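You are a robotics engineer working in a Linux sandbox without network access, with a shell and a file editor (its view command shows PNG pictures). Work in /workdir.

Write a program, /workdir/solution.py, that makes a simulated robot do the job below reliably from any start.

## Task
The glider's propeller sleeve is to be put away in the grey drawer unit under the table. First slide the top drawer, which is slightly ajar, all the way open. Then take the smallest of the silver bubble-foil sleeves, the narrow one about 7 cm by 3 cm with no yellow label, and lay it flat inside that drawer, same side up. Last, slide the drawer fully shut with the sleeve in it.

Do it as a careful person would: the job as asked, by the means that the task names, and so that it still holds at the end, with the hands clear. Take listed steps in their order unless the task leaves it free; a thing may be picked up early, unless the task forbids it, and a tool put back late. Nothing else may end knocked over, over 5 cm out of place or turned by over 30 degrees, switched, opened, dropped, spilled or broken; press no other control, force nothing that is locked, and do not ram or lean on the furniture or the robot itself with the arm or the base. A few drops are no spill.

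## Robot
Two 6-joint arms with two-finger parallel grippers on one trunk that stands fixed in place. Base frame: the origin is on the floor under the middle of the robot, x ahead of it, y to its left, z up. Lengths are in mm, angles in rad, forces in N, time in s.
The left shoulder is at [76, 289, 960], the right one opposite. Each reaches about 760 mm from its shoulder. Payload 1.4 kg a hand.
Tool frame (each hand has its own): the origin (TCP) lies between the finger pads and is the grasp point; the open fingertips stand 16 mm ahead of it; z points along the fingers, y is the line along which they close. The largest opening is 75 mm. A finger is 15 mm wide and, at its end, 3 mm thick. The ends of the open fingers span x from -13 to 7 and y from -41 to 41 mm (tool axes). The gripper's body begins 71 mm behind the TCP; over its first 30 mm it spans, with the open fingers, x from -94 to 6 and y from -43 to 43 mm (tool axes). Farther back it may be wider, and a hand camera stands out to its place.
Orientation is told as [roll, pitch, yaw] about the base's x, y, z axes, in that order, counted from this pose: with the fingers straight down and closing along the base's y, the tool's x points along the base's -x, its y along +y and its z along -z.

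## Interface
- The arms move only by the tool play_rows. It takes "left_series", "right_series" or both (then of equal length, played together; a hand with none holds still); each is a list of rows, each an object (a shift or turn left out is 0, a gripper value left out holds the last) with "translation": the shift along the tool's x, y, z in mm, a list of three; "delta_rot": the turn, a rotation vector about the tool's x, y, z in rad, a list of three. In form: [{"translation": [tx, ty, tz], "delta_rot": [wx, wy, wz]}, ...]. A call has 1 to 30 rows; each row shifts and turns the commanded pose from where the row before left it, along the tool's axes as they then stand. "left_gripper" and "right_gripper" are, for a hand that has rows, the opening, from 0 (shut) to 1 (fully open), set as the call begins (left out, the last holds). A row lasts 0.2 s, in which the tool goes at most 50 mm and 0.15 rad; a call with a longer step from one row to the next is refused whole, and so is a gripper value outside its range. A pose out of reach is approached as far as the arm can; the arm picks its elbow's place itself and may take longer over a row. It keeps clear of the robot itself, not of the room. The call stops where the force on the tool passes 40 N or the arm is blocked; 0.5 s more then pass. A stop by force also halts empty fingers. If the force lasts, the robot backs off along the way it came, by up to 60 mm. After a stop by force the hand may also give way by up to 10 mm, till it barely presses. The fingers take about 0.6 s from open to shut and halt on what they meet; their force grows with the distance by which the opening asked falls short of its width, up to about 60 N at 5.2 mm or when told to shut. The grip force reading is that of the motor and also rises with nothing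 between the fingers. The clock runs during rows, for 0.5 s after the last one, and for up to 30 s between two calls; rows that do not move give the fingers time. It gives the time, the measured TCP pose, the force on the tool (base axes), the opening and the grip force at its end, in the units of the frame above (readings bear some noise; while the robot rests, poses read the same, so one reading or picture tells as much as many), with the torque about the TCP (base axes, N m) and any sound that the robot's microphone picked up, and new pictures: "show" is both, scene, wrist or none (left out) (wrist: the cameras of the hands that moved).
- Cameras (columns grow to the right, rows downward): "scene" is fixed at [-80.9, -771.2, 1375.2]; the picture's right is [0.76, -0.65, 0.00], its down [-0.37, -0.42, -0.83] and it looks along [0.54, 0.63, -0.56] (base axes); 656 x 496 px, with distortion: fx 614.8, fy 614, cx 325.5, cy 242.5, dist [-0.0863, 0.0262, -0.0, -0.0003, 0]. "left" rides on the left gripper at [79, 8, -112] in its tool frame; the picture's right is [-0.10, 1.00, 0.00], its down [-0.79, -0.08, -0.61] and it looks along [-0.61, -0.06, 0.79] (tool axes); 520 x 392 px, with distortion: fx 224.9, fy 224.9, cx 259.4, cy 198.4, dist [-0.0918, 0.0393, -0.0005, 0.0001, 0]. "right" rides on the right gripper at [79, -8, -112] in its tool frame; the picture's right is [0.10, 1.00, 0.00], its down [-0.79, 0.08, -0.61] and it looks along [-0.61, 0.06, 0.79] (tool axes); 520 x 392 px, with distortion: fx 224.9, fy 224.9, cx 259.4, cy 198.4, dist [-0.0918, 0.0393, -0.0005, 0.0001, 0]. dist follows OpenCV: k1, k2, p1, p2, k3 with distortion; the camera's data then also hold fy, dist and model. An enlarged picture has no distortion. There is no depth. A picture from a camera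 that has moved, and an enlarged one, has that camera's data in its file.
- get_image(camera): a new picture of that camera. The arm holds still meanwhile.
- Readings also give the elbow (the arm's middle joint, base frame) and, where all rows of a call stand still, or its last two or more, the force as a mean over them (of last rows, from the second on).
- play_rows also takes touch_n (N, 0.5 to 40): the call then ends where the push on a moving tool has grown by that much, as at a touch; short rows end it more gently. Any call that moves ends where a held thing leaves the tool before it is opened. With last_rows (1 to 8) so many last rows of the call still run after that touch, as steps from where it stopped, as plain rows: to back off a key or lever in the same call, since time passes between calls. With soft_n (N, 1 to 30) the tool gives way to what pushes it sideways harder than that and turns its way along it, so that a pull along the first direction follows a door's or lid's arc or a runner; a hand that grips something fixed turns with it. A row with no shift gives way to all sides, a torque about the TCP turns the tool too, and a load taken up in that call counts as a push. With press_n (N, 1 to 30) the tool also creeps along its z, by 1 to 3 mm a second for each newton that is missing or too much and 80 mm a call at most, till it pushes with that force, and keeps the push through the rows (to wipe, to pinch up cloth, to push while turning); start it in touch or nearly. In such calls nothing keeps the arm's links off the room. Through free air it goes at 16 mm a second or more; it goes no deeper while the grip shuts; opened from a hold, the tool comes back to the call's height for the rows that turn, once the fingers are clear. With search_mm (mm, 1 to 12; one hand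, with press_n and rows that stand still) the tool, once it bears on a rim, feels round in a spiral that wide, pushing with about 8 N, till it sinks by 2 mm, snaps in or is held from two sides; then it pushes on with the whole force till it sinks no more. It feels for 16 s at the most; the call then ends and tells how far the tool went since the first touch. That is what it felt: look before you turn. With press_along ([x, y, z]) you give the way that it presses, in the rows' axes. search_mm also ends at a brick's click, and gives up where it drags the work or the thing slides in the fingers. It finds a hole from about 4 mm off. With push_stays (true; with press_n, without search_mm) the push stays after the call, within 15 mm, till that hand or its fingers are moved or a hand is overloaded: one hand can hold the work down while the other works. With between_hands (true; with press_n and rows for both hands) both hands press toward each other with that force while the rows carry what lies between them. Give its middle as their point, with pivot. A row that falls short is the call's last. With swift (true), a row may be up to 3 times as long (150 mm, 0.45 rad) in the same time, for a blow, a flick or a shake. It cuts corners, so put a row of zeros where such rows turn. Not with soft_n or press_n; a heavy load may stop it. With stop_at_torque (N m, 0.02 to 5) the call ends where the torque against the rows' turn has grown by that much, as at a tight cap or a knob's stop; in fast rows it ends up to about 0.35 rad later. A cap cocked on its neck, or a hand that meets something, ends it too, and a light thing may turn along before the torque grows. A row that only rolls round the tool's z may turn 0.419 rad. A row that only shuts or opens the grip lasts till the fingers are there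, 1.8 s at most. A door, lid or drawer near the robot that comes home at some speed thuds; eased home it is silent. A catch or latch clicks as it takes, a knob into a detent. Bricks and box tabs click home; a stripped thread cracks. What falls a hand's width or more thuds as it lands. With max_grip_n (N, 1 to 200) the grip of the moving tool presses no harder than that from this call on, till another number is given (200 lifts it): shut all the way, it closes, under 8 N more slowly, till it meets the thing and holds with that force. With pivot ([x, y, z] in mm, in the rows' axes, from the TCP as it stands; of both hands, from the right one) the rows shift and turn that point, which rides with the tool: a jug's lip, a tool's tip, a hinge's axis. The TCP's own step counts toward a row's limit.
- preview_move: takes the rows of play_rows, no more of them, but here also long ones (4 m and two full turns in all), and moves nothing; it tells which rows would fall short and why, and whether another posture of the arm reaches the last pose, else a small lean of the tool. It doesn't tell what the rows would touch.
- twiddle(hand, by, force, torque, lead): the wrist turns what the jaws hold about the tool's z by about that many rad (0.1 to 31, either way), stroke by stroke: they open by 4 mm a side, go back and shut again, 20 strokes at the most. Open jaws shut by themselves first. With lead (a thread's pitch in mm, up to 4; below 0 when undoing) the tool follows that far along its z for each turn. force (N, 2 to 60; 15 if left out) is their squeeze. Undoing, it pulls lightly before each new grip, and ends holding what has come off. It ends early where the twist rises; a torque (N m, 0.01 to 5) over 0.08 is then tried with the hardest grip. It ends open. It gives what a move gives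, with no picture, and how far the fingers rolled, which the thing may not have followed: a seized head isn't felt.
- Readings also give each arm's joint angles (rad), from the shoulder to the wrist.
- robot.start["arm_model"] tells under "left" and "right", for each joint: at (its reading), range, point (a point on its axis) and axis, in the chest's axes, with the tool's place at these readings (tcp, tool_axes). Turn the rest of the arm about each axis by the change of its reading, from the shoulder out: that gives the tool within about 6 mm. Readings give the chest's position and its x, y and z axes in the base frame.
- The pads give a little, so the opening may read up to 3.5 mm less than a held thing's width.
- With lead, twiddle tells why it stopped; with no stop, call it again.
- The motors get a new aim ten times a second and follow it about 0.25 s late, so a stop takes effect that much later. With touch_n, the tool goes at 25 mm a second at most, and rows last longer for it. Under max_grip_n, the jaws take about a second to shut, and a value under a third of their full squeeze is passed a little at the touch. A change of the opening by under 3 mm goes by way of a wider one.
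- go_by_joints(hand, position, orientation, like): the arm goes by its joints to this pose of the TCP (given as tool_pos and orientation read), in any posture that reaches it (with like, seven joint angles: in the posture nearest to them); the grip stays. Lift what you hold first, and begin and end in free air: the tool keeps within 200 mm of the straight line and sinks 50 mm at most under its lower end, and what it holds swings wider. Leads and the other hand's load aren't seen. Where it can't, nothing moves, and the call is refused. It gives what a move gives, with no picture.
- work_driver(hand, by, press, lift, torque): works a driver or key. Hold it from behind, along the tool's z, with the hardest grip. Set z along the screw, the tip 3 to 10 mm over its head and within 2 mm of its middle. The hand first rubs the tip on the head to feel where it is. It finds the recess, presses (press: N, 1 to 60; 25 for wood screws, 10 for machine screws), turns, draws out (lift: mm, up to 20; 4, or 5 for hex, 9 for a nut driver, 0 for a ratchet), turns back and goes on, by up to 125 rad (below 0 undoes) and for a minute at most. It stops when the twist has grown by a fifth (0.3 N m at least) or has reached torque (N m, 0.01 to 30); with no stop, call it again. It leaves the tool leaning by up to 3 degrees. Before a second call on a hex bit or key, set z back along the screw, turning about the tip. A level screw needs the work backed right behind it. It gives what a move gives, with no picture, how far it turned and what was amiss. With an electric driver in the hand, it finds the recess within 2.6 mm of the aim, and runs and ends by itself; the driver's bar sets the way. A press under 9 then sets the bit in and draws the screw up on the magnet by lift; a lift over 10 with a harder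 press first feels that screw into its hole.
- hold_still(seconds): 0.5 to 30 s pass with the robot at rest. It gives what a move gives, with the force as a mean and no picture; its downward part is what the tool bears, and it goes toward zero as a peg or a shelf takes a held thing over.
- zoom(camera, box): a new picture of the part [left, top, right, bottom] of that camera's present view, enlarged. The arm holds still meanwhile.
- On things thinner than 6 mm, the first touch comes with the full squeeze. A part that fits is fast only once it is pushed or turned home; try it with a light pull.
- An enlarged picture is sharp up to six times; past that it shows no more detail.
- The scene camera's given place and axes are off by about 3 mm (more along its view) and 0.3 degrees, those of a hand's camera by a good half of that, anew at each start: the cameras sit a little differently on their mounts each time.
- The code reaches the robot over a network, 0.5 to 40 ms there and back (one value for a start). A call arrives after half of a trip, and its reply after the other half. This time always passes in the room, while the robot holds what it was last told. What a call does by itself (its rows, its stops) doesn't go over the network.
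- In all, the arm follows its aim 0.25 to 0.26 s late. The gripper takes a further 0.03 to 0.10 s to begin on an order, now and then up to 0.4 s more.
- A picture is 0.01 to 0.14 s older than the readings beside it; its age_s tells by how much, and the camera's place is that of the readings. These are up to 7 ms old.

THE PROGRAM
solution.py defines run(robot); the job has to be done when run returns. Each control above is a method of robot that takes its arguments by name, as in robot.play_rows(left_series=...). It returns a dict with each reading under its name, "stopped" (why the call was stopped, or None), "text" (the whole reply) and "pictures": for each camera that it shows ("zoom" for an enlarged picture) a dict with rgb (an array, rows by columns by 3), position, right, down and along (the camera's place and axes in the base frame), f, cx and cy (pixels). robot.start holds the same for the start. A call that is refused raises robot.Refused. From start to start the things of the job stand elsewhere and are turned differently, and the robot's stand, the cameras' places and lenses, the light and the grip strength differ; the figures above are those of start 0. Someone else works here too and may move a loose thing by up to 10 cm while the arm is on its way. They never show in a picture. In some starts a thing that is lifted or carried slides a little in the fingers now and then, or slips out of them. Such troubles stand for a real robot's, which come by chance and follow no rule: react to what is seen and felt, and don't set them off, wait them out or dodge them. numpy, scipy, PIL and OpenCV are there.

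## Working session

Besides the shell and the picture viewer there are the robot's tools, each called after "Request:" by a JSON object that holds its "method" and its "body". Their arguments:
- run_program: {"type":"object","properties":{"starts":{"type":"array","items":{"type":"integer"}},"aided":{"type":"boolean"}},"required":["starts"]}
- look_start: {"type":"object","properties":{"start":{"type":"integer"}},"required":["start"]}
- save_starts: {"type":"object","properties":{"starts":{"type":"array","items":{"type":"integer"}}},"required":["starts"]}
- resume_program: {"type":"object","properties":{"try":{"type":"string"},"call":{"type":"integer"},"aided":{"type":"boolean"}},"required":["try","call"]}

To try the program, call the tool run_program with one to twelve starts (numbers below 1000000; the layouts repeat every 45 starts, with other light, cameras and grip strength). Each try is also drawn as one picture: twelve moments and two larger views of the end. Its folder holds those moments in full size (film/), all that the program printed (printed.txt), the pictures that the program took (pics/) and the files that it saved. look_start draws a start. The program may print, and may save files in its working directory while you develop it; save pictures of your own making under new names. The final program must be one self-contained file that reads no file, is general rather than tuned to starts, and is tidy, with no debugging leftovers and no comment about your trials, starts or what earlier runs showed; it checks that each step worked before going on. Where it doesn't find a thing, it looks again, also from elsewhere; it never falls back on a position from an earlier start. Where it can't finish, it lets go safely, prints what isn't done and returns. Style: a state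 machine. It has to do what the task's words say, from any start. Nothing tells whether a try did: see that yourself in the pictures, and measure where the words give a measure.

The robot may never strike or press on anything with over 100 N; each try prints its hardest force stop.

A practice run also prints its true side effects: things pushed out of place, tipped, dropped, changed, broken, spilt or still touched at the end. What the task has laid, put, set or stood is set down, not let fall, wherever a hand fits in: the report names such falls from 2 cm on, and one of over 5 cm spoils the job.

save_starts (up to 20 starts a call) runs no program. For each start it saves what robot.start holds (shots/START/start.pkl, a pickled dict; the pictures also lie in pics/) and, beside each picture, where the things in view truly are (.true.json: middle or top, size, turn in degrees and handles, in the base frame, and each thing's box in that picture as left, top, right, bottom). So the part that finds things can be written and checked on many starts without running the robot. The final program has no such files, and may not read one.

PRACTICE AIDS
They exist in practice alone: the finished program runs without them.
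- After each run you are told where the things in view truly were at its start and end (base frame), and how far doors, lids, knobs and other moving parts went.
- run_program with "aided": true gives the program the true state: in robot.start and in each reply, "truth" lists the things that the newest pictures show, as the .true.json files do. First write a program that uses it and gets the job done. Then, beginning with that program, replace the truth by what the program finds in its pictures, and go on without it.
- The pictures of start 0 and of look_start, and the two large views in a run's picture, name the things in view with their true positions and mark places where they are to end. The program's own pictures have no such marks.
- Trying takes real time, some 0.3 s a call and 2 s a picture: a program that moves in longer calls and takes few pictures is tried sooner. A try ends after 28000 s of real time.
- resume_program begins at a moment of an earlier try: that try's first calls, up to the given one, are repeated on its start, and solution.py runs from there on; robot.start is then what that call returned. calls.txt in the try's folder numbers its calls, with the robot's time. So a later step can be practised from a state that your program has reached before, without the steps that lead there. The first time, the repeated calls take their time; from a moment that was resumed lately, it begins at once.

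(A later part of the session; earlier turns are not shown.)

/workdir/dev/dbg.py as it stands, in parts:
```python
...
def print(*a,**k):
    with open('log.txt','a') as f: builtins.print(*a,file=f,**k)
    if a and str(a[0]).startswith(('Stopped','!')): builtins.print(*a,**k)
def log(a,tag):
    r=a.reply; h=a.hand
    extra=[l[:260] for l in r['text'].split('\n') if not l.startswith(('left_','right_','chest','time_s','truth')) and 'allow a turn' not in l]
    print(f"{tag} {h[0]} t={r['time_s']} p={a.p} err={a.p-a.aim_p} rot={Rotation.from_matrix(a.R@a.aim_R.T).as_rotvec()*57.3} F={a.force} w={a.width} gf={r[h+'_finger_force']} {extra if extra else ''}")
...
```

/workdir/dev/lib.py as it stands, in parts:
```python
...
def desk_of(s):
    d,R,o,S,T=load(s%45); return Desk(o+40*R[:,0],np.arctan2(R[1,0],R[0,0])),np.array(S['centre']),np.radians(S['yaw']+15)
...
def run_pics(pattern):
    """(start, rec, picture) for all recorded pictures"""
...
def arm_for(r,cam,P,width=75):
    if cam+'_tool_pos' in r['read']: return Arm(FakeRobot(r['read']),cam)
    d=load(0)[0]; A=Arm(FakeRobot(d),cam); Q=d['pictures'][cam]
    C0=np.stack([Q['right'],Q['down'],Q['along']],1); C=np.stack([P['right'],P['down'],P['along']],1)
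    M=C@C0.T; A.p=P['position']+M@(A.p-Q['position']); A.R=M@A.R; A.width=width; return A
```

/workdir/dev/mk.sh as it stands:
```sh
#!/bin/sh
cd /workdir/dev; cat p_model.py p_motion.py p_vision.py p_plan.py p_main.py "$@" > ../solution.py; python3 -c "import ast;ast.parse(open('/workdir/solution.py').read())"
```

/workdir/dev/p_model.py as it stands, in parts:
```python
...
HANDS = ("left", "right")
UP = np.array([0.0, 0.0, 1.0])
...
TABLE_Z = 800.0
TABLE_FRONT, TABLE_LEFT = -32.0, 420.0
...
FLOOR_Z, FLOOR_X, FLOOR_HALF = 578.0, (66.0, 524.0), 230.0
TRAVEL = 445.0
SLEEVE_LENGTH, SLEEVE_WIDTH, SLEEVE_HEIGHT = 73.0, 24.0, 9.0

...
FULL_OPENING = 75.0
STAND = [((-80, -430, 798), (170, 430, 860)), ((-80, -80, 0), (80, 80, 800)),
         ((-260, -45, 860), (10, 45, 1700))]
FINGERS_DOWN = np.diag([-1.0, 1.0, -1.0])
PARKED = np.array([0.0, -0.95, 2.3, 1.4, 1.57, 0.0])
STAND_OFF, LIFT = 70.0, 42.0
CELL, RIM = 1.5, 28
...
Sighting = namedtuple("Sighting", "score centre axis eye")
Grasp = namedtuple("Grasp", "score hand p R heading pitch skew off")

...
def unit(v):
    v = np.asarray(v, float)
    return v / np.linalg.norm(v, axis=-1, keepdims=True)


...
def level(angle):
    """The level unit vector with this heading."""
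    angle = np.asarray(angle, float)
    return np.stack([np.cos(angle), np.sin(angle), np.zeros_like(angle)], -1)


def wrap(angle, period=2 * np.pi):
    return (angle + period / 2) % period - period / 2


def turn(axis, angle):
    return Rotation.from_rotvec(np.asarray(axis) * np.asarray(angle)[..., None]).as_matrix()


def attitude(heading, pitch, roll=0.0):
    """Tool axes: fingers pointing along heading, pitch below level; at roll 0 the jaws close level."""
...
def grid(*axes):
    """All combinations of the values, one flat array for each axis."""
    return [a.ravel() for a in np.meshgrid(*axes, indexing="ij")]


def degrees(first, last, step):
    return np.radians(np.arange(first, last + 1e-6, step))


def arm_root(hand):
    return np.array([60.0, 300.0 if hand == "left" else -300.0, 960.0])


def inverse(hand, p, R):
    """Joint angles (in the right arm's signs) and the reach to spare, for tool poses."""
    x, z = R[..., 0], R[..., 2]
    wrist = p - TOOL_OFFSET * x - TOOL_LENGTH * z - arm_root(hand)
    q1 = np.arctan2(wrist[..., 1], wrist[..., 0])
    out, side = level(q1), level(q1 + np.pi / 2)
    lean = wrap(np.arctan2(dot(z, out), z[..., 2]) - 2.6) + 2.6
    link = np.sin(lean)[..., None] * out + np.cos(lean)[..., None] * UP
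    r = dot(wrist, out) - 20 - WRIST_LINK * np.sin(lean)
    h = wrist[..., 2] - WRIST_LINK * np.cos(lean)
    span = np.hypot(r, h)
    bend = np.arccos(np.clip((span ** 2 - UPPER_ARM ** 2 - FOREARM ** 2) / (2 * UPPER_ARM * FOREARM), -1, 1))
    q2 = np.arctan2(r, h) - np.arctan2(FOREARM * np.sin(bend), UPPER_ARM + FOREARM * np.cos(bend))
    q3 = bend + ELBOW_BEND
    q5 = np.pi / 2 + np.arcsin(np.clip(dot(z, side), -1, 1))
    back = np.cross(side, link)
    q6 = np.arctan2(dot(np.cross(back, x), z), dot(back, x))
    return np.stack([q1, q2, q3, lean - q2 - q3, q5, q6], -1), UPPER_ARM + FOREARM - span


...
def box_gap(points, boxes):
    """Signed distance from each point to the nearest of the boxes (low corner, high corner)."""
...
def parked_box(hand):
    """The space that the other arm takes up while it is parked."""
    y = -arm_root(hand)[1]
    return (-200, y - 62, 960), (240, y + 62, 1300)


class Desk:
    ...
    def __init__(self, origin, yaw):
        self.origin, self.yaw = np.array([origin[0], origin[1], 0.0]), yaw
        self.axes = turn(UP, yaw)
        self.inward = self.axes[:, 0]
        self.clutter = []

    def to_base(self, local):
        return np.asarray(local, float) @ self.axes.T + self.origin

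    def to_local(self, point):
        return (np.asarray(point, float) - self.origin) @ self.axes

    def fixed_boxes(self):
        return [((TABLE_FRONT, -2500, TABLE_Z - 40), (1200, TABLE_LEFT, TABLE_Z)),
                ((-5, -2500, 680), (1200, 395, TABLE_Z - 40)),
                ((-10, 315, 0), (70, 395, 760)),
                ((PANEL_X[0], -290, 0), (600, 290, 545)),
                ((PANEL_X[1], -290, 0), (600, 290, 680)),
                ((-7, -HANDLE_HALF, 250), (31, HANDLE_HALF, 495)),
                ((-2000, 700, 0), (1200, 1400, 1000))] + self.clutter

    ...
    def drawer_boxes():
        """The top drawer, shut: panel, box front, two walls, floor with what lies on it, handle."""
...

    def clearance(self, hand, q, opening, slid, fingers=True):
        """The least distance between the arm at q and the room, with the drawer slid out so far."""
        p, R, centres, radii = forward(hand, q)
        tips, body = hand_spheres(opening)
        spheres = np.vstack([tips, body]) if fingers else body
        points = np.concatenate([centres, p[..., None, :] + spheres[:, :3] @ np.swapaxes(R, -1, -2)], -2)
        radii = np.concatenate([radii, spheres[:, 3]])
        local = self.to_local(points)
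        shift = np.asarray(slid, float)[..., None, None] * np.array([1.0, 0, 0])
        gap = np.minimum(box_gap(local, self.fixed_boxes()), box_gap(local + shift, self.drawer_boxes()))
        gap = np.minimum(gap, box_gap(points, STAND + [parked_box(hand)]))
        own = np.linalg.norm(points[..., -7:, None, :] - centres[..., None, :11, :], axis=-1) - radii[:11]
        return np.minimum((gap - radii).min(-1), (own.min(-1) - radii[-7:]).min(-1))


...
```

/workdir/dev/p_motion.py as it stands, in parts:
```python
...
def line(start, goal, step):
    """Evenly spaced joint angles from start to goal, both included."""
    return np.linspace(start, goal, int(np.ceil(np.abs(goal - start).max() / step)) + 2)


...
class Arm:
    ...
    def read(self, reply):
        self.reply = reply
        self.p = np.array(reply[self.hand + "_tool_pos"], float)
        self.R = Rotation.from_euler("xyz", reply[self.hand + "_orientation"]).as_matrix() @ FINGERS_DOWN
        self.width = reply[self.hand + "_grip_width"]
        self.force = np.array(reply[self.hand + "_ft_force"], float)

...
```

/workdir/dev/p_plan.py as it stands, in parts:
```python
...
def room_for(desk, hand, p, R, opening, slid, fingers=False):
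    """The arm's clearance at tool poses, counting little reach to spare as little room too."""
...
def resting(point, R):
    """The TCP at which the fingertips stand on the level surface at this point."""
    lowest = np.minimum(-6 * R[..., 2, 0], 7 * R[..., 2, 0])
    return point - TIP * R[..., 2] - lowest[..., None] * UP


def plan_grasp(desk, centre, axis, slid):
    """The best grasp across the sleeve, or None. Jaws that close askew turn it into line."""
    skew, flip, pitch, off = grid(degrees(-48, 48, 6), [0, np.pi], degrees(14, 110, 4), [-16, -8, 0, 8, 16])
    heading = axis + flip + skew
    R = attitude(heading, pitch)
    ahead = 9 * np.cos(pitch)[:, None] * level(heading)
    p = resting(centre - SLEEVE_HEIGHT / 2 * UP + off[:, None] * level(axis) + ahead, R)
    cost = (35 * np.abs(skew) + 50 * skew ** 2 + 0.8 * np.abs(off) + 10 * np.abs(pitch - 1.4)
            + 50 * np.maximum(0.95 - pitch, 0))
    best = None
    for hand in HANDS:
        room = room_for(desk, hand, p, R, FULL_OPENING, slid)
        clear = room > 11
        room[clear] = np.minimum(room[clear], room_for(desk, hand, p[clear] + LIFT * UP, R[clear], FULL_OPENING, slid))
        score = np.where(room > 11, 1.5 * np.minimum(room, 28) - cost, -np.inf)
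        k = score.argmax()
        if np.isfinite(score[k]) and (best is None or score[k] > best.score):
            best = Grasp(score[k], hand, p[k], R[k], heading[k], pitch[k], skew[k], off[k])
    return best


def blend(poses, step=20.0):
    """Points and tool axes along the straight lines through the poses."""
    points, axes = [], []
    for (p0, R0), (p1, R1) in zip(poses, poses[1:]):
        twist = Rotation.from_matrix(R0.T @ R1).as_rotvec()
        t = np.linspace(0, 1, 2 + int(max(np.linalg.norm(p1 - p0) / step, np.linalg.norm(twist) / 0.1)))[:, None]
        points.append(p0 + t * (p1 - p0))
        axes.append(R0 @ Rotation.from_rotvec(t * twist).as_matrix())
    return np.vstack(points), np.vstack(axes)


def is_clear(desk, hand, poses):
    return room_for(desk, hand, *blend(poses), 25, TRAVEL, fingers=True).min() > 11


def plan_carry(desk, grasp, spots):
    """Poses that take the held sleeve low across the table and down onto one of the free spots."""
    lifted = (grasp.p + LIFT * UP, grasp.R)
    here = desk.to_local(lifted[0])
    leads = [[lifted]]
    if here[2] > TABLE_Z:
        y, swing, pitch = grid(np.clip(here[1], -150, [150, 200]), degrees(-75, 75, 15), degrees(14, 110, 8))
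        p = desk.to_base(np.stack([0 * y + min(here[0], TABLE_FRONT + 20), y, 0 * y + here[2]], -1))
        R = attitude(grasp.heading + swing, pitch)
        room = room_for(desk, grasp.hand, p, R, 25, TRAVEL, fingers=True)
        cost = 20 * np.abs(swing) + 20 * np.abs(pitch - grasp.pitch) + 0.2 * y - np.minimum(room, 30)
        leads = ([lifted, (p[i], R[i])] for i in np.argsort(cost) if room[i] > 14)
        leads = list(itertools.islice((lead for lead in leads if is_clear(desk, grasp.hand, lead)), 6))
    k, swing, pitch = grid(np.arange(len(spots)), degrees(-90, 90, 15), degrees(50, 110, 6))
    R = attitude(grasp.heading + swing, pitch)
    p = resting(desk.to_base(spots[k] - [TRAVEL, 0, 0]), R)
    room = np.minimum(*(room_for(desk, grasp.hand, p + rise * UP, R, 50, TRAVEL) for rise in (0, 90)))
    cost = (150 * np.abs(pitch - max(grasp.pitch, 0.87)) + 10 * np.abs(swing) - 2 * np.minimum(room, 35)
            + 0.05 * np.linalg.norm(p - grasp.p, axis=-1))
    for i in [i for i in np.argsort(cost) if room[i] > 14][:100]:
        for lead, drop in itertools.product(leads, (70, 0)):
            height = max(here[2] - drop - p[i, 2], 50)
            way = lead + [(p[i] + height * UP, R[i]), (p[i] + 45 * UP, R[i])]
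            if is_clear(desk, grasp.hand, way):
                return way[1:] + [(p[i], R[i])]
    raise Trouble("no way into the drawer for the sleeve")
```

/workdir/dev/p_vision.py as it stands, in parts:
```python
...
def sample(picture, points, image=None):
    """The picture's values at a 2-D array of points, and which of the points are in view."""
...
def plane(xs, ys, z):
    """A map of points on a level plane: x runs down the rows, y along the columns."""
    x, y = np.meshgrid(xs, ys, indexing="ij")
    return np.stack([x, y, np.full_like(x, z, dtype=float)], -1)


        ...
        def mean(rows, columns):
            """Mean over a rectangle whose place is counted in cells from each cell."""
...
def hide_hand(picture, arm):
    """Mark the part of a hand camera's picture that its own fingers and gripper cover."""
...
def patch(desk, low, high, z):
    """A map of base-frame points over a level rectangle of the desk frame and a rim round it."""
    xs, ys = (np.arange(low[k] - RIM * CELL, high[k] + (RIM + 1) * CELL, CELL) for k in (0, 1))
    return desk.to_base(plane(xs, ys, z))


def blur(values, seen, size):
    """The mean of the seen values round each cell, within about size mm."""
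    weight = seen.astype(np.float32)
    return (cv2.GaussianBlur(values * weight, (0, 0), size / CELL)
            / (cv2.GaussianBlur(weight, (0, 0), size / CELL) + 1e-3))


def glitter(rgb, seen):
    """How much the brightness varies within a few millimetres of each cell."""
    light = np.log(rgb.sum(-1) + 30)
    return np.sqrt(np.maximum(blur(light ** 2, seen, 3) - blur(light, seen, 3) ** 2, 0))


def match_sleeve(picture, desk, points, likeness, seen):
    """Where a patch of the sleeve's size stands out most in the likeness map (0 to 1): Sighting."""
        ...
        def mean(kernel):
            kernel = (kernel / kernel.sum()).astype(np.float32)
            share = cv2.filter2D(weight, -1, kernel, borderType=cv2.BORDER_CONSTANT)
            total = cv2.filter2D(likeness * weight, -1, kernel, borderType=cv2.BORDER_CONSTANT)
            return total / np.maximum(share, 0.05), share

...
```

View /tmp/a.png

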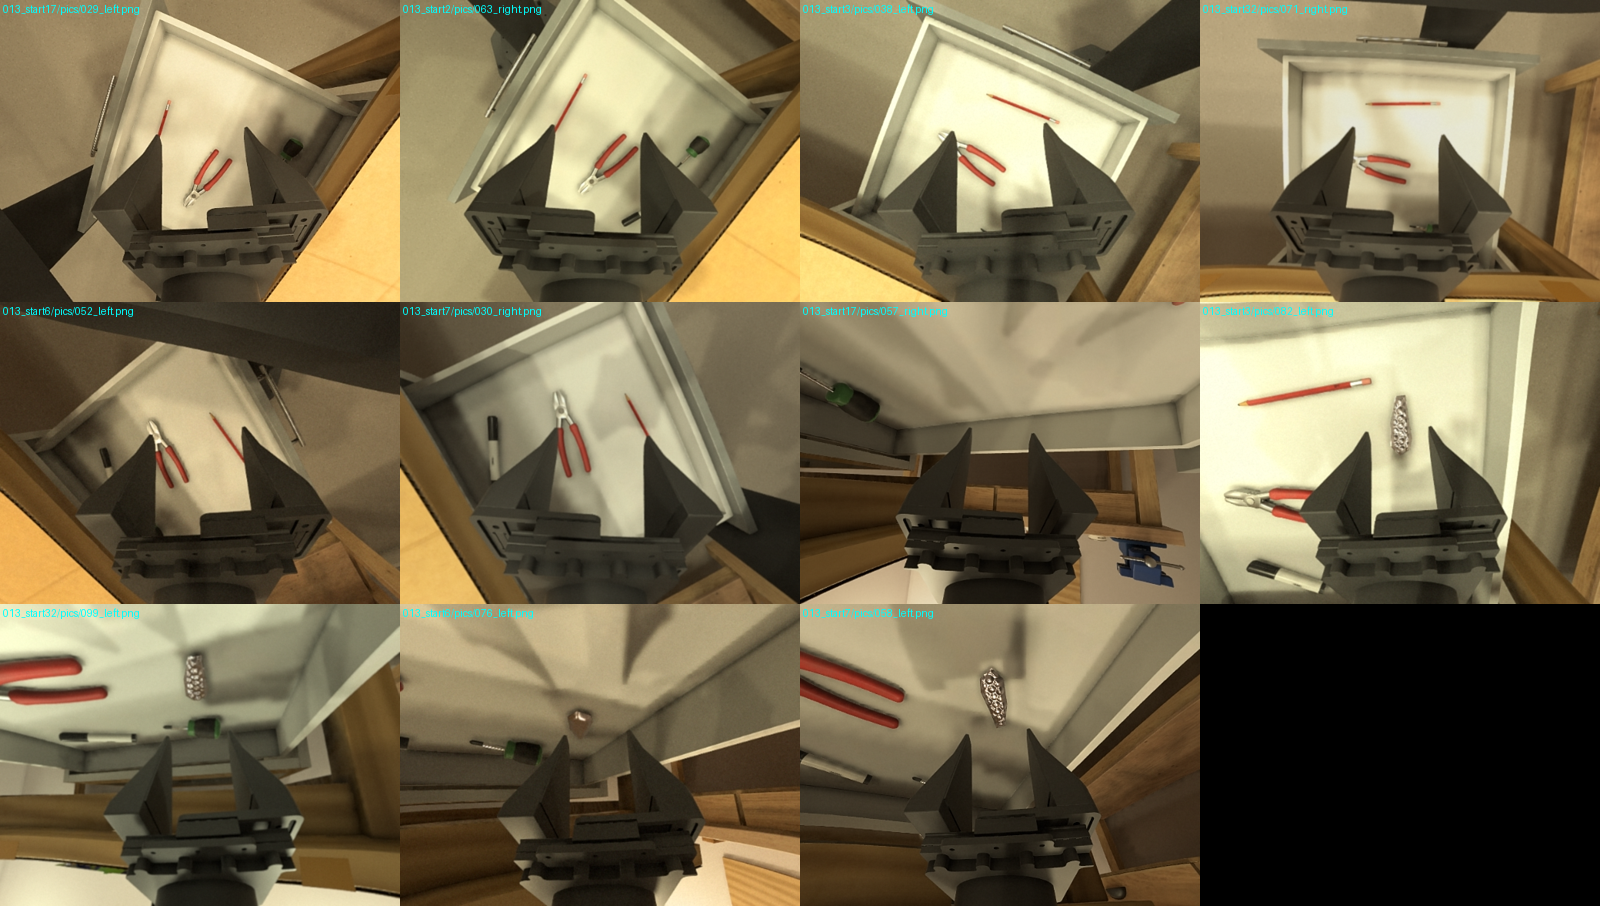

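```bash
cd /workdir/dev; cat >> p_vision.py <<'E'


def floor_map(picture, desk, slid):
    """The open drawer's floor: points, colours, what is seen, and how far each cell is darker than the floor."""
    points = patch(desk, (FLOOR_X[0] - slid, -FLOOR_HALF), (FLOOR_X[1] - slid, FLOOR_HALF), FLOOR_Z + 4)
    rgb, seen = sample(picture, points)
    light = np.where(seen, cv2.GaussianBlur(np.log(rgb[..., 1] + 10), (0, 0), 1.0), 0).astype(np.float32)
    disc = cv2.getStructuringElement(cv2.MORPH_ELLIPSE, (31, 31))
    return points, rgb, seen, cv2.morphologyEx(light, cv2.MORPH_BLACKHAT, disc) * seen


def find_free_spots(picture, desk, slid):
    """Places on the drawer's floor (desk frame, drawer shut) and how much room there is round each."""
    points, _, seen, dark = floor_map(picture, desk, slid)
    local = desk.to_local(points) + [slid, 0, -4]
    inside = (np.abs(local[..., 1]) < FLOOR_HALF) & (local[..., 0] > FLOOR_X[0])
    to_things = cv2.distanceTransform(((dark < 0.35) & inside).astype(np.uint8), cv2.DIST_L2, 5) * CELL
    to_unseen = cv2.distanceTransform(seen.astype(np.uint8), cv2.DIST_L2, 5) * CELL
    room = np.minimum(to_things, 1.4 * to_unseen)[::14, ::14]
    local = local[::14, ::14]
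    free = (room > 52) & (local[..., 0] - slid < TABLE_FRONT - 85)
    return local[free], room[free]


def find_in_drawer(picture, desk, slid):
    """The sleeve on the drawer's floor, and how much it glitters: its top does, its underside doesn't."""
    points, rgb, seen, dark = floor_map(picture, desk, slid)
    red = blur(np.log((rgb[..., 0] + 10) / (rgb[..., 1] + 10)), seen, 1.5)
    red = red - np.median(red[seen])
    thing = np.clip((blur(dark, seen, 2) - 0.12) / 0.2, 0, 1)
    likeness = thing * np.clip((0.5 - red) / 0.2, 0, 1) * np.clip((1.5 - blur(dark, seen, 3)) / 0.3, 0, 1)
    sighting = match_sleeve(picture, desk, points, likeness.astype(np.float32), seen)
    offset = (points - sighting.centre) @ turn(UP, sighting.axis)
    middle = (np.abs(offset[..., 0]) < 20) & (np.abs(offset[..., 1]) < 5)
    light = np.log(rgb.sum(-1) + 30)
    return sighting, np.median(np.abs(light - blur(light, seen, 2))[middle])
E
cat > t_floor.py <<'E'
from lib import *
import sys,time
items=[];last={}
for s,r,c,P,fn in run_pics(sys.argv[1] if len(sys.argv)>1 else '01[23]*'):
    if r['tag']=='inspect_drawer': items.append((s,r,c,P,75))
    if r['tag']=='lay_down': last[s]=(s,r,c,P,50)
items+=list(last.values()); tiles=[]
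for s,r,c,P,w in items:
    desk=desk_of(s)[0]; P=hide_hand(P,arm_for(r,c,P,w))
    t0=time.time()
    pts,rgb,seen,dark=floor_map(P,desk,445); sp,room=find_free_spots(P,desk,445); sg,gl=find_in_drawer(P,desk,445)
    t=r['truth'].get('padded propeller sleeve')
    print(s,r['tag'],len(sp),room.max() if len(sp) else 0,round(sg.score,2),desk.to_local(sg.centre)+[445,0,0],round(float(gl),3),t and desk.to_local(t['centre'])+[445,0,0],round(time.time()-t0,2))
    im=(rgb*seen[...,None]).astype(np.uint8); im[dark>0.35,2]=255
    f=lambda l:(int((l[1]+230)/CELL+RIM),int((l[0]-66)/CELL+RIM))
    for l in sp: cv2.circle(im,f(l),2,(0,255,0),-1)
    cv2.circle(im,f(desk.to_local(sg.centre)+[445,0,0]),22,(255,0,255),1)
    tiles.append(im)
while len(tiles)%4: tiles.append(tiles[0]*0)
Image.fromarray(np.vstack([np.hstack(tiles[i:i+4]) for i in range(0,len(tiles),4)])).save('/tmp/a.png')
E
python3 t_floor.py
```

```text
17 inspect_drawer 37 95.30698 0.58 [297. 220. 582.] 0.011 [467.9 208.6 804. ] 0.9
2 inspect_drawer 37 94.434875 0.58 [511.5 164.5 582. ] 0.009 [522. 362. 804.] 0.88
3 inspect_drawer 26 84.0 0.39 [  66.  -180.5  582. ] 0.007 [540.8 243.2 804. ] 0.89
32 inspect_drawer 14 69.0 0.61 [ 150.  -228.5  582. ] 0.009 [564. 203. 804.] 0.88
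6 inspect_drawer 18 71.02094 0.82 [ 426. -149.  582.] 0.036 [453.8 368.4 804. ] 0.89
7 inspect_drawer 27 84.0 0.76 [ 445.5 -114.5  582. ] 0.076 [577.5 223.4 804. ] 0.86
17 lay_down 34 103.5 0.56 [477. 154. 582.] 0.015 [-109.1  535.3    4. ] 0.86
3 lay_down 6 60.520935 0.78 [196.5 127.  582. ] 0.11 [185.8 128.7 583. ] 0.86
32 lay_down 0 0 0.61 [426.  -48.5 582. ] 0.005 [339. 124. 583.] 0.88
6 lay_down 0 0 0.65 [354.  155.5 582. ] 0.041 [352.  166.2 583. ] 0.88
7 lay_down 0 0 0.73 [445.5 -80.  582. ] 0.013 [274.2 130.8 583. ] 0.88
```

View /tmp/a.png

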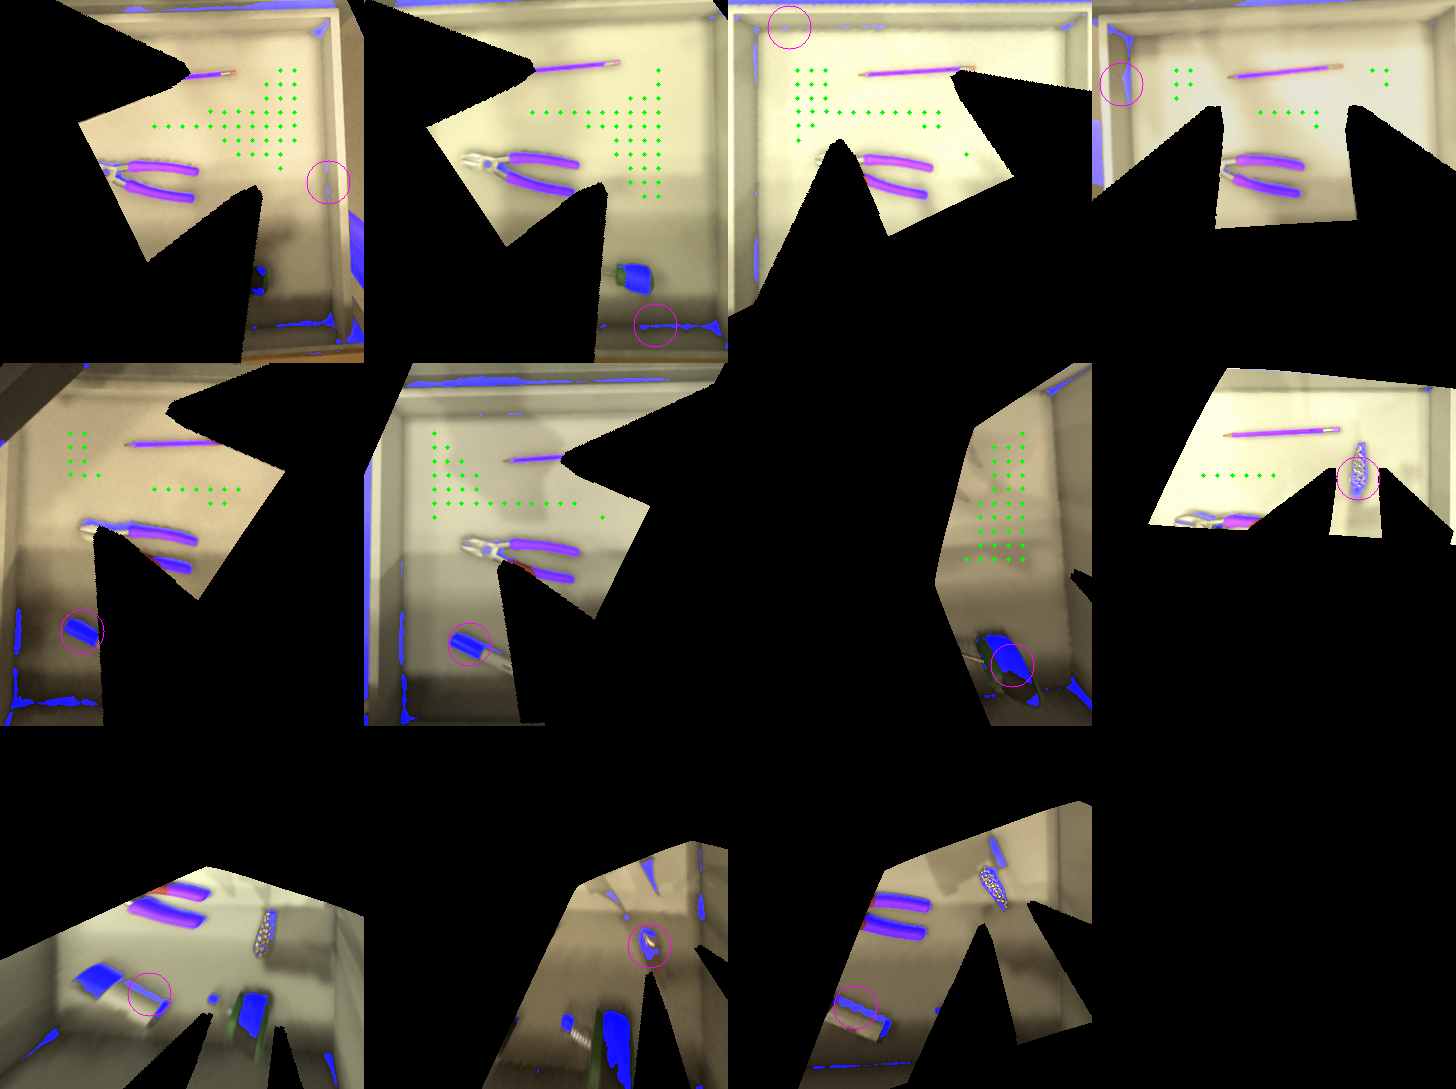

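```bash
cd /workdir/dev; python3 - <<'E'
import re
v=open('p_vision.py').read()
i=v.index('def floor_map')
v=v[:i]+'''class Floor:
    """The open drawer's floor as one picture shows it."""

    def __init__(self, picture, desk, slid):
        self.picture, self.desk, self.slid = picture, desk, slid
        self.points = patch(desk, (FLOOR_X[0] - slid, -FLOOR_HALF), (FLOOR_X[1] - slid, FLOOR_HALF), FLOOR_Z + 4)
        self.rgb, self.seen = sample(picture, self.points)
        self.light = np.log(self.rgb[..., 1] + 10)
        smooth = np.where(self.seen, blur(self.light, self.seen, 1.5), 0).astype(np.float32)
        disc = cv2.getStructuringElement(cv2.MORPH_ELLIPSE, (31, 31))
        self.dark = cv2.morphologyEx(smooth, cv2.MORPH_BLACKHAT, disc) * self.seen

    def free_spots(self):
        """Points of the floor with room for the sleeve, and how much room each has."""
        local = self.desk.to_local(self.points)
        inside = (np.abs(local[..., 1]) < FLOOR_HALF) & (local[..., 0] > FLOOR_X[0] - self.slid)
        white = self.light > np.percentile(self.light * self.seen, 95) - 1.2
        room = np.minimum(distance_to(~inside | (self.dark > 0.35)), 1.4 * distance_to(~(self.seen & white)))
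        free = ((room > 52) & (local[..., 0] < TABLE_FRONT - 85))[::14, ::14]
        return self.points[::14, ::14][free] - 4 * UP, room[::14, ::14][free]

    def match(self, likeness):
        return match_sleeve(self.picture, self.desk, self.points, likeness.astype(np.float32), self.seen)

    def find_sleeve(self):
        """The sleeve with its bubbles up: a patch that is speckled every way."""
        along_x, along_y = np.gradient(self.light)
        xx, xy, yy = (blur(a, self.seen, 4) for a in (along_x ** 2, along_x * along_y, along_y ** 2))
        speckle = np.sqrt(np.maximum((xx + yy) / 2 - np.hypot((xx - yy) / 2, xy), 0))
        return self.match(np.clip((speckle - 0.02) / 0.02, 0, 1) * np.clip(blur(self.dark, self.seen, 4) / 0.2, 0, 1))

    def find_new_thing(self, before):
        """A patch of the sleeve's size that wasn't there before."""
        new = distance_to(before.dark > 0.35) > 22
        return self.match(new * np.clip((blur(self.dark, self.seen, 2) - 0.12) / 0.2, 0, 1))
'''
v=v.replace('''def glitter(''','''def distance_to(mask):
    """How far each cell is from the nearest marked one."""
    return cv2.distanceTransform((~mask).astype(np.uint8), cv2.DIST_L2, 5) * CELL


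def glitter(''')
open('p_vision.py','w').write(v)

m=open('p_model.py').read()
m=m.replace('''Grasp = namedtuple("Grasp", "score hand p R heading pitch skew off")''','''Touch = namedtuple("Touch", "score hand p R opening pull")''')
m=m.replace('''TRAVEL = 445.0\n''','''AJAR, TRAVEL = 40.0, 445.0\n''')
m=m.replace('''FINGERS_DOWN =''','''CAMERA, CAMERA_ALONG, CAMERA_DOWN = np.array([[79, 0, -112], [-0.61, 0, 0.79], [-0.79, 0, -0.61]])
FINGERS_DOWN =''')
m=m.replace("        self.clutter = []\n","")
m=m.replace('''                ((-2000, 700, 0), (1200, 1400, 1000))] + self.clutter''','''                ((260, -2500, TABLE_Z), (1200, TABLE_LEFT, TABLE_Z + 100)),
                ((-2000, 700, 0), (1200, 1400, 1000))]''')
old=m[m.index("        local = self.to_local(points)\n"):m.index("        own = np")]
m=m.replace(old,"        gap = np.minimum(self.gap(points, slid), box_gap(points, [parked_box(hand)]))\n")
m=m.replace('''    def clearance(self''','''    def gap(self, points, slid):
        """How far sets of points are from the furniture and the robot's stand, the drawer slid out so far."""
        local = self.to_local(points)
        shift = np.asarray(slid, float)[..., None, None] * np.array([1.0, 0, 0])
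        gap = np.minimum(box_gap(local, self.fixed_boxes()), box_gap(local + shift, self.drawer_boxes()))
        return np.minimum(gap, box_gap(points, STAND))

    def clearance(self''')
m=m.replace('''        """The least distance between the arm at q and the room, with the drawer slid out so far."""''','''        """The least distance between the arm at q and the room or itself."""''')
m=m.replace('''def wrap(''','''def heading_of(v):
    return np.arctan2(v[..., 1], v[..., 0])


def wrap(''')
m=m.replace("q1 = np.arctan2(wrist[..., 1], wrist[..., 0])","q1 = heading_of(wrist)")
open('p_model.py','w').write(m)

p=open('p_plan.py').read()
i=p.index('def plan_grasp'); j=p.index('def blend')
blend=p[j:p.index('def is_clear')]
p=p[:i]+'''def plan_look(desk, hand, targets, slid):
    """Tool poses, best first, from which the hand's camera sees the targets past the fingertips."""
    middle = targets.mean(0)
    swing, pitch, roll, distance = grid(degrees(-90, 90, 15), degrees(40, 130, 10), degrees(-90, 90, 90),
                                        [220, 280, 340, 400])
    R = attitude(heading_of(middle - arm_root(hand)) + swing, pitch, roll)
    sight = R @ unit(CAMERA_ALONG - 0.45 * CAMERA_DOWN)
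    eye = middle - distance[:, None] * sight
    rays = (targets - eye[:, None]) @ R
    depth = np.maximum(rays @ CAMERA_ALONG, 1)
    covered = (np.abs(rays[..., 1]) < 1.05 * depth) & (np.abs(rays @ CAMERA_DOWN / depth + 0.49) < 0.37)
    score = covered.mean(1) - 1.2 * sight[:, 2] - distance / 1500 - 0.05 * np.abs(roll)
    p = eye - R @ CAMERA
    clear = np.flatnonzero(room_for(desk, hand, p, R, FULL_OPENING, slid, fingers=True) > 25)
    return [(score[k], hand, p[k], R[k]) for k in clear[np.argsort(-score[clear])]]


def plan_grasp(desk, sleeve, slid):
    """The best grasp across the sleeve, or None. Jaws that close askew turn it into line."""
    skew, flip, pitch, off = grid(degrees(-36, 36, 6), [0, np.pi], degrees(42, 110, 4), [-8, 0, 8])
    heading = sleeve.axis + flip + skew
    R = attitude(heading, pitch)
    ahead = 9 * np.cos(pitch)[:, None] * level(heading)
    p = resting(sleeve.centre - SLEEVE_HEIGHT / 2 * UP + off[:, None] * level(sleeve.axis) + ahead, R)
    cost = (35 * np.abs(skew) + 50 * skew ** 2 + 0.8 * np.abs(off) + 10 * np.abs(pitch - 1.4)
            + 50 * np.maximum(0.95 - pitch, 0))
    opening = FULL_OPENING if sleeve.centre[2] > TABLE_Z else 56.0
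    best = None
    for hand in HANDS:
        room = room_for(desk, hand, p, R, opening, slid)
        clear = room > 12
        for rise in (18, LIFT):
            room[clear] = np.minimum(room[clear], 4 + room_for(desk, hand, p[clear] + rise * UP, R[clear], opening,
                                                               slid, fingers=True))
        score = np.where(room > 12, 1.5 * np.minimum(room, 28) - cost, -np.inf)
        k = score.argmax()
        if np.isfinite(score[k]) and (best is None or score[k] > best.score):
            best = Touch(score[k], hand, p[k], R[k], opening, None)
    return best


def plan_drag(desk, sleeve, slid):
    """Where to set the shut fingertips on the sleeve, and the pull that brings it nearer; or None."""
    pulls = np.stack(grid(np.arange(-180, 181, 20.0), np.arange(-180, 181, 20.0), [0]), -1)
    length = np.linalg.norm(pulls, axis=-1)
    x, y, _ = desk.to_local(sleeve.centre + pulls).T
    far = np.min([np.linalg.norm((sleeve.centre + pulls - arm_root(hand))[:, :2], axis=-1) for hand in HANDS], 0)
    on_table = (x > TABLE_FRONT + 60) & (x < max(desk.to_local(sleeve.centre)[0], 120)) & (y < TABLE_LEFT - 55)
    loss = np.maximum(far - 590, 0) + 0.25 * length
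    pulls = [pulls[k] for k in np.argsort(loss) if on_table[k] and 30 < length[k] <= 180]
    off, swing, pitch, roll = grid([-24, -12, 0, 12, 24], degrees(-30, 30, 10), degrees(14, 70, 4),
                                   degrees(-105, 105, 15))
    points = sleeve.centre + SLEEVE_HEIGHT / 2 * UP + off[:, None] * level(sleeve.axis)
    options = []
    for hand in HANDS:
        R = attitude(heading_of(sleeve.centre - arm_root(hand)) + swing, pitch, roll)
        p = resting(points, R)
        room = room_for(desk, hand, p - 4 * UP, R, 0, slid)
        eye_height = (p + R @ CAMERA)[:, 2] + LIFT - TABLE_Z
        score = np.minimum(room, 22) - 0.5 * np.abs(off) + 0.15 * np.minimum(eye_height, 90) + 5 * pitch
        options += [Touch(score[k], hand, p[k], R[k], 0.0, None) for k in np.flatnonzero(room > 9)]
    options.sort(key=lambda option: -option.score)
    for pull, option in itertools.product(pulls[:12], options[:40]):
        path = option.p - 4 * UP + np.linspace(0, 1, 6)[:, None] * pull
        if room_for(desk, option.hand, path, option.R, 0, slid).min() > 9:
            return option._replace(pull=pull)
    return None


'''+blend+'''def plan_carry(desk, grasp, sleeve, spots, space, slid):
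    """Poses that take the held sleeve low across the table and down onto one of the free spots."""
    ends = (sleeve.centre - grasp.p + np.outer([-0.5, 0, 0.5], SLEEVE_LENGTH * level(sleeve.axis))) @ grasp.R
    heading, tilt = heading_of(grasp.R[:, 1]) - np.pi / 2, np.arctan2(-grasp.R[2, 2], -grasp.R[2, 0])

    def is_clear(poses):
        p, R = blend(poses)
        return (desk.gap(p[:, None] + ends @ np.swapaxes(R, 1, 2), slid).min() > 22
                and room_for(desk, grasp.hand, p, R, 25, slid, fingers=True).min() > 11)

    lifted = (grasp.p + LIFT * UP, grasp.R)
    here = desk.to_local(lifted[0])
    leads = [[lifted]]
    if here[2] > TABLE_Z:
        y, swing, pitch = grid(np.clip(here[1], -150, [110, 150, 190]), degrees(-75, 75, 15), degrees(42, 110, 8))
        R = attitude(heading + swing, pitch)
        on, off = (desk.to_base(np.stack([0 * y + x, y, 0 * y + here[2]], -1))
                   for x in (min(here[0], TABLE_FRONT + 30), TABLE_FRONT - 55))
        room = np.minimum(*(room_for(desk, grasp.hand, p, R, 25, slid, fingers=True) for p in (on, off)))
        cost = 20 * np.abs(swing) + 60 * np.abs(pitch - tilt) + 0.2 * y - np.minimum(room, 30)
        leads = ([lifted, (on[i], R[i]), (off[i], R[i])] for i in np.argsort(cost) if room[i] > 14)
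        leads = list(itertools.islice(filter(is_clear, leads), 6))
    k, swing, pitch = grid(np.arange(len(spots)), degrees(-90, 90, 15), np.maximum(tilt + degrees(-24, 24, 8), 0.84))
    R = attitude(heading + swing, pitch)
    p = resting(spots[k], R)
    room = np.minimum(*(room_for(desk, grasp.hand, p + rise * UP, R, 50, slid) for rise in (0, 90)))
    cost = (150 * np.abs(pitch - tilt) + 10 * np.abs(swing) - 2 * np.minimum(room, 35) - 2 * np.minimum(space[k], 75)
            + 0.05 * np.linalg.norm(p - grasp.p, axis=-1))
    for i in [i for i in np.argsort(cost) if room[i] > 14][:100]:
        for lead, drop in itertools.product(leads, (60, 130, 0)):
            height = max(here[2] - drop - p[i, 2], 60)
            way = [(p[i] + height * UP, R[i]), (p[i] + 45 * UP, R[i])]
            if is_clear(lead[-1:] + way):
                return lead[1:] + way + [(p[i], R[i])]
    return None
'''
open('p_plan.py','w').write(p)
E
cat > t_plan.py <<'E'
from lib import *
import time,sys
from multiprocessing import Pool
def one(s):
    desk,c,ax=desk_of(s); sl=Sighting(1,c,ax,None); t0=time.time(); out=f'{s} '
    slid=427 if s in (7,29,30,42) else 445
    x,y=grid(np.arange(120,330,21.),[130,150,170]); spots=desk.to_base(np.stack([x-slid,y,0*x+FLOOR_Z],-1))
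    for n in range(3):
        g=plan_grasp(desk,sl,slid)
        if g: break
        d=plan_drag(desk,sl,slid)
        if d is None: return out+'NO DRAG'
        out+=f'drag {d.hand[0]} pitch {np.degrees(np.arcsin(-d.R[2,2])):.0f} roll {np.degrees(np.arctan2(d.R[2,1],-d.R[2,0])):.0f} off {np.linalg.norm((d.p+16*d.R[:,2]-sl.centre)[:2]):.0f} pull {(d.pull@desk.axes)[:2]} | '
        sl=sl._replace(centre=sl.centre+d.pull)
    if g is None: return out+'NO GRASP'
    out+=f'grasp {g.hand[0]} {np.degrees(np.arctan2(-g.R[2,2],-g.R[2,0])):.0f} '
    w=plan_carry(desk,g,sl,spots,0*x+70,slid)
    out+=' NO CARRY' if w is None else f'lay {(desk.to_local(w[-1][0])+[slid,0,0])[:2].round()} {np.degrees(np.arctan2(-w[-1][1][2,2],-w[-1][1][2,0])):.0f}'
    tg=desk.to_base(plane(np.arange(110,331,55.)-slid,np.arange(-200,201,50.),FLOOR_Z).reshape(-1,3))
    out+=' look '+str([round(l[0][0],2) if l else None for l in (plan_look(desk,h,tg,slid) for h in HANDS)])
    return out+f' {time.time()-t0:.1f}s'
with Pool(4) as P:
    for o in P.map(one,range(45)): print(o)
E
nproc; python3 t_plan.py
```

```text
2
0 grasp l 54 lay [300. 149.] 54 look [np.float64(1.67), np.float64(1.81)] 1.1s
1 drag r pitch 54 roll 105 off 0 pull [-70.7 -70.7] | grasp r 46 lay [299. 127.] 48 look [np.float64(1.81), np.float64(1.93)] 1.6s
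2 drag l pitch 42 roll 105 off 0 pull [-40.   0.] | drag l pitch 54 roll 105 off 0 pull [  0. -40.] | drag l pitch 50 roll 90 off 0 pull [ 0. 40.] | NO GRASP
3 grasp l 98 lay [227. 130.] 98 look [np.float64(1.77), np.float64(1.69)] 0.8s
4 drag l pitch 38 roll 90 off 0 pull [  56.6 -169.7] | grasp r 42 lay [299. 146.] 50 look [np.float64(1.81), np.float64(1.93)] 1.4s
5 grasp l 46 lay [299. 132.] 48 look [np.float64(1.75), np.float64(1.83)] 1.4s
6 drag l pitch 22 roll 90 off 12 pull [  28.3 -169.7] | grasp r 50 lay [300. 164.] 50 look [np.float64(1.77), np.float64(1.88)] 1.4s
7 grasp l 82 lay [265. 129.] 82 look [np.float64(1.76), np.float64(1.83)] 1.3s
8 drag l pitch 54 roll 90 off 0 pull [-20.  60.] | grasp l 42 lay [299. 131.] 50 look [np.float64(1.67), np.float64(1.81)] 2.1s
9 grasp l 66 lay [303. 132.] 66 look [np.float64(1.75), np.float64(1.83)] 1.5s
10 grasp l 82 lay [265. 129.] 82 look [np.float64(1.93), np.float64(1.81)] 1.0s
11 grasp r 46 lay [311. 160.] 48 look [np.float64(1.81), np.float64(1.93)] 1.2s
12 grasp l 82 lay [286. 150.] 82 look [np.float64(1.93), np.float64(1.81)] 1.4s
13 grasp l 54 lay [300. 132.] 54 look [np.float64(1.83), np.float64(1.83)] 1.3s
14 grasp l 66 lay [289. 156.] 66 look [np.float64(1.88), np.float64(1.77)] 1.3s
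15 drag l pitch 42 roll 105 off 0 pull [-40.   0.] | grasp l 42  NO CARRY look [np.float64(1.58), np.float64(1.9)] 1.4s
16 grasp l 54 lay [301. 164.] 54 look [np.float64(1.75), np.float64(1.83)] 1.0s
17 drag l pitch 34 roll 90 off 0 pull [  28.3 -169.7] | grasp r 50 lay [228. 120.] 50 look [np.float64(1.81), np.float64(1.93)] 1.2s
18 grasp r 74 lay [285. 127.] 74 look [np.float64(1.81), np.float64(1.93)] 1.0s
19 grasp l 82 lay [265. 129.] 82 look [np.float64(1.84), np.float64(1.79)] 1.2s
20 drag l pitch 26 roll 75 off 0 pull [   0.  -169.7] | grasp r 54 lay [306. 161.] 54 look [np.float64(1.81), np.float64(1.93)] 1.4s
21 drag l pitch 62 roll 105 off 0 pull [-60.   0.] | grasp l 46 lay [298. 131.] 48 look [np.float64(1.75), np.float64(1.83)] 2.1s
22 grasp l 66 lay [303. 148.] 66 look [np.float64(1.75), np.float64(1.83)] 1.2s
23 grasp l 70 lay [283. 133.] 70 look [np.float64(1.75), np.float64(1.83)] 1.5s
24 grasp l 82 lay [289. 152.] 82 look [np.float64(1.88), np.float64(1.77)] 1.7s
25 grasp l 82 lay [289. 152.] 82 look [np.float64(1.82), np.float64(1.77)] 1.6s
26 drag l pitch 50 roll 90 off 0 pull [-60.  80.] | grasp l 46 lay [278. 147.] 48 look [np.float64(1.66), np.float64(1.86)] 2.0s
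27 grasp l 82 lay [286. 128.] 82 look [np.float64(1.77), np.float64(1.69)] 1.3s
28 grasp l 42 lay [299. 147.] 50 look [np.float64(1.67), np.float64(1.81)] 1.0s
29 grasp l 82 lay [265. 150.] 82 look [np.float64(1.76), np.float64(1.83)] 1.3s
30 grasp l 82 lay [310. 152.] 82 look [np.float64(1.76), np.float64(1.83)] 1.8s
31 grasp l 50 lay [299. 133.] 50 look [np.float64(1.81), np.float64(1.81)] 1.2s
32 grasp l 46 lay [299. 132.] 48 look [np.float64(1.83), np.float64(1.91)] 1.3s
33 drag l pitch 50 roll -105 off 0 pull [-60. 140.] | grasp l 58 lay [301. 149.] 58 look [np.float64(1.75), np.float64(1.83)] 2.2s
34 grasp l 82 lay [265. 129.] 82 look [np.float64(1.82), np.float64(1.77)] 1.1s
35 drag r pitch 38 roll 90 off 0 pull [ -14.1 -155.6] | grasp r 62 lay [307. 143.] 62 look [np.float64(1.81), np.float64(1.93)] 1.6s
36 drag l pitch 54 roll 105 off 0 pull [-80.  60.] | grasp l 50 lay [301. 164.] 50 look [np.float64(1.75), np.float64(1.83)] 1.7s
37 grasp l 42 lay [299. 132.] 50 look [np.float64(1.81), np.float64(1.81)] 1.2s
38 grasp l 82 lay [265. 129.] 82 look [np.float64(1.93), np.float64(1.81)] 1.1s
39 grasp l 46 lay [299. 132.] 48 look [np.float64(1.75), np.float64(1.83)] 1.3s
40 grasp l 82 lay [265. 129.] 82 look [np.float64(1.93), np.float64(1.81)] 1.2s
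41 grasp l 46 lay [299. 133.] 48 look [np.float64(1.75), np.float64(1.83)] 0.7s
42 grasp l 82 lay [244. 129.] 82 look [np.float64(1.76), np.float64(1.83)] 1.2s
43 grasp l 46 lay [299. 146.] 48 look [np.float64(1.75), np.float64(1.83)] 0.9s
44 grasp l 62 lay [302. 149.] 62 look [np.float64(1.93), np.float64(1.81)] 0.7s
```

```bash
cd /workdir/dev; python3 - <<'E'
p=open('p_plan.py').read()
p=p.replace('''def plan_grasp(desk, sleeve, slid):''','''def plan_grasp(desk, sleeve, slid, flattest=42):''')
p=p.replace("grid(degrees(-36, 36, 6), [0, np.pi], degrees(42, 110, 4), [-8, 0, 8])","grid(degrees(-42, 42, 6), [0, np.pi], degrees(flattest, 110, 4), [-8, 0, 8])")
p=p.replace("(x > TABLE_FRONT + 60)","(x > TABLE_FRONT + 45)")
p=p.replace('''    loss = np.maximum(far - 590, 0) + 0.25 * length
    pulls = [pulls[k] for k in np.argsort(loss) if on_table[k] and 30 < length[k] <= 180]
''','''    loss = np.maximum(far - 590, 0) + 0.25 * length + 0.3 * np.maximum(TABLE_FRONT + 70 - x, 0)
    gain = far[length.argmin()] - far
    pulls = [pulls[k] for k in np.argsort(loss) if on_table[k] and gain[k] > 25 and length[k] <= 180]
''')
p=p.replace("np.arange(-180, 181, 20.0), np.arange(-180, 181, 20.0)","np.arange(-180, 181, 15.0), np.arange(-180, 181, 15.0)")
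p=p.replace("grid(np.clip(here[1], -150, [110, 150, 190]), degrees(-75, 75, 15), degrees(42, 110, 8))","grid(np.clip(here[1], -150, [110, 150, 190, 260, 330]), degrees(-75, 75, 15),\n                               degrees(14, 110, 8))")
p=p.replace("min(here[0], TABLE_FRONT + 30)","min(here[0], TABLE_FRONT + 20)")
p=p.replace("60 * np.abs(pitch - tilt) + 0.2 * y - np","40 * np.abs(pitch - tilt) + 0.3 * y - np")
open('p_plan.py','w').write(p)
t=open('t_plan.py').read()
t=t.replace("        if d is None: return out+'NO DRAG'\n","        if d is None:\n            g=plan_grasp(desk,sl,slid,14); out+='LOW '; break\n")
t=t.replace("    out+=' look '","    #out+=' look '").replace("range(45)","[1,2,4,6,8,15,17,20,21,26,33,35,36]").replace('Pool(4)','Pool(2)')
open('t_plan.py','w').write(t)
E
python3 t_plan.py
```

```text
1 drag r pitch 54 roll 105 off 0 pull [-53.  -74.2] | grasp r 46 lay [299. 127.] 48 0.6s
2 drag l pitch 42 roll 105 off 0 pull [-60.   0.] | LOW grasp l 22 lay [277. 148.] 48 0.9s
4 drag l pitch 38 roll 90 off 0 pull [  21.2 -169.7] | grasp r 42 lay [299. 146.] 50 0.5s
6 drag l pitch 14 roll 105 off 0 pull [  21.2 -169.7] | grasp r 50 lay [300. 164.] 50 0.5s
8 drag l pitch 54 roll 90 off 0 pull [-45.  75.] | grasp l 42 lay [299. 133.] 50 0.9s
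15 drag l pitch 42 roll 105 off 0 pull [-60.   0.] | grasp l 42 lay [278. 131.] 50 0.6s
17 drag l pitch 34 roll 90 off 0 pull [  21.2 -169.7] | grasp r 54 lay [225. 121.] 54 0.5s
20 drag l pitch 26 roll 75 off 0 pull [   0.  -169.7] | grasp r 54 lay [306. 161.] 54 0.5s
21 grasp l 42 lay [299. 132.] 50 0.5s
26 drag l pitch 50 roll 90 off 0 pull [-75.  75.] | grasp l 50 lay [278. 147.] 50 0.8s
33 drag l pitch 50 roll -105 off 0 pull [-75. 105.] | grasp l 58 lay [301. 149.] 58 1.0s
35 drag r pitch 38 roll 90 off 0 pull [  10.6 -159.1] | grasp r 58 lay [307. 142.] 58 0.7s
36 drag l pitch 54 roll 105 off 0 pull [-90.  30.] | grasp l 46 lay [301. 163.] 48 0.7s
```

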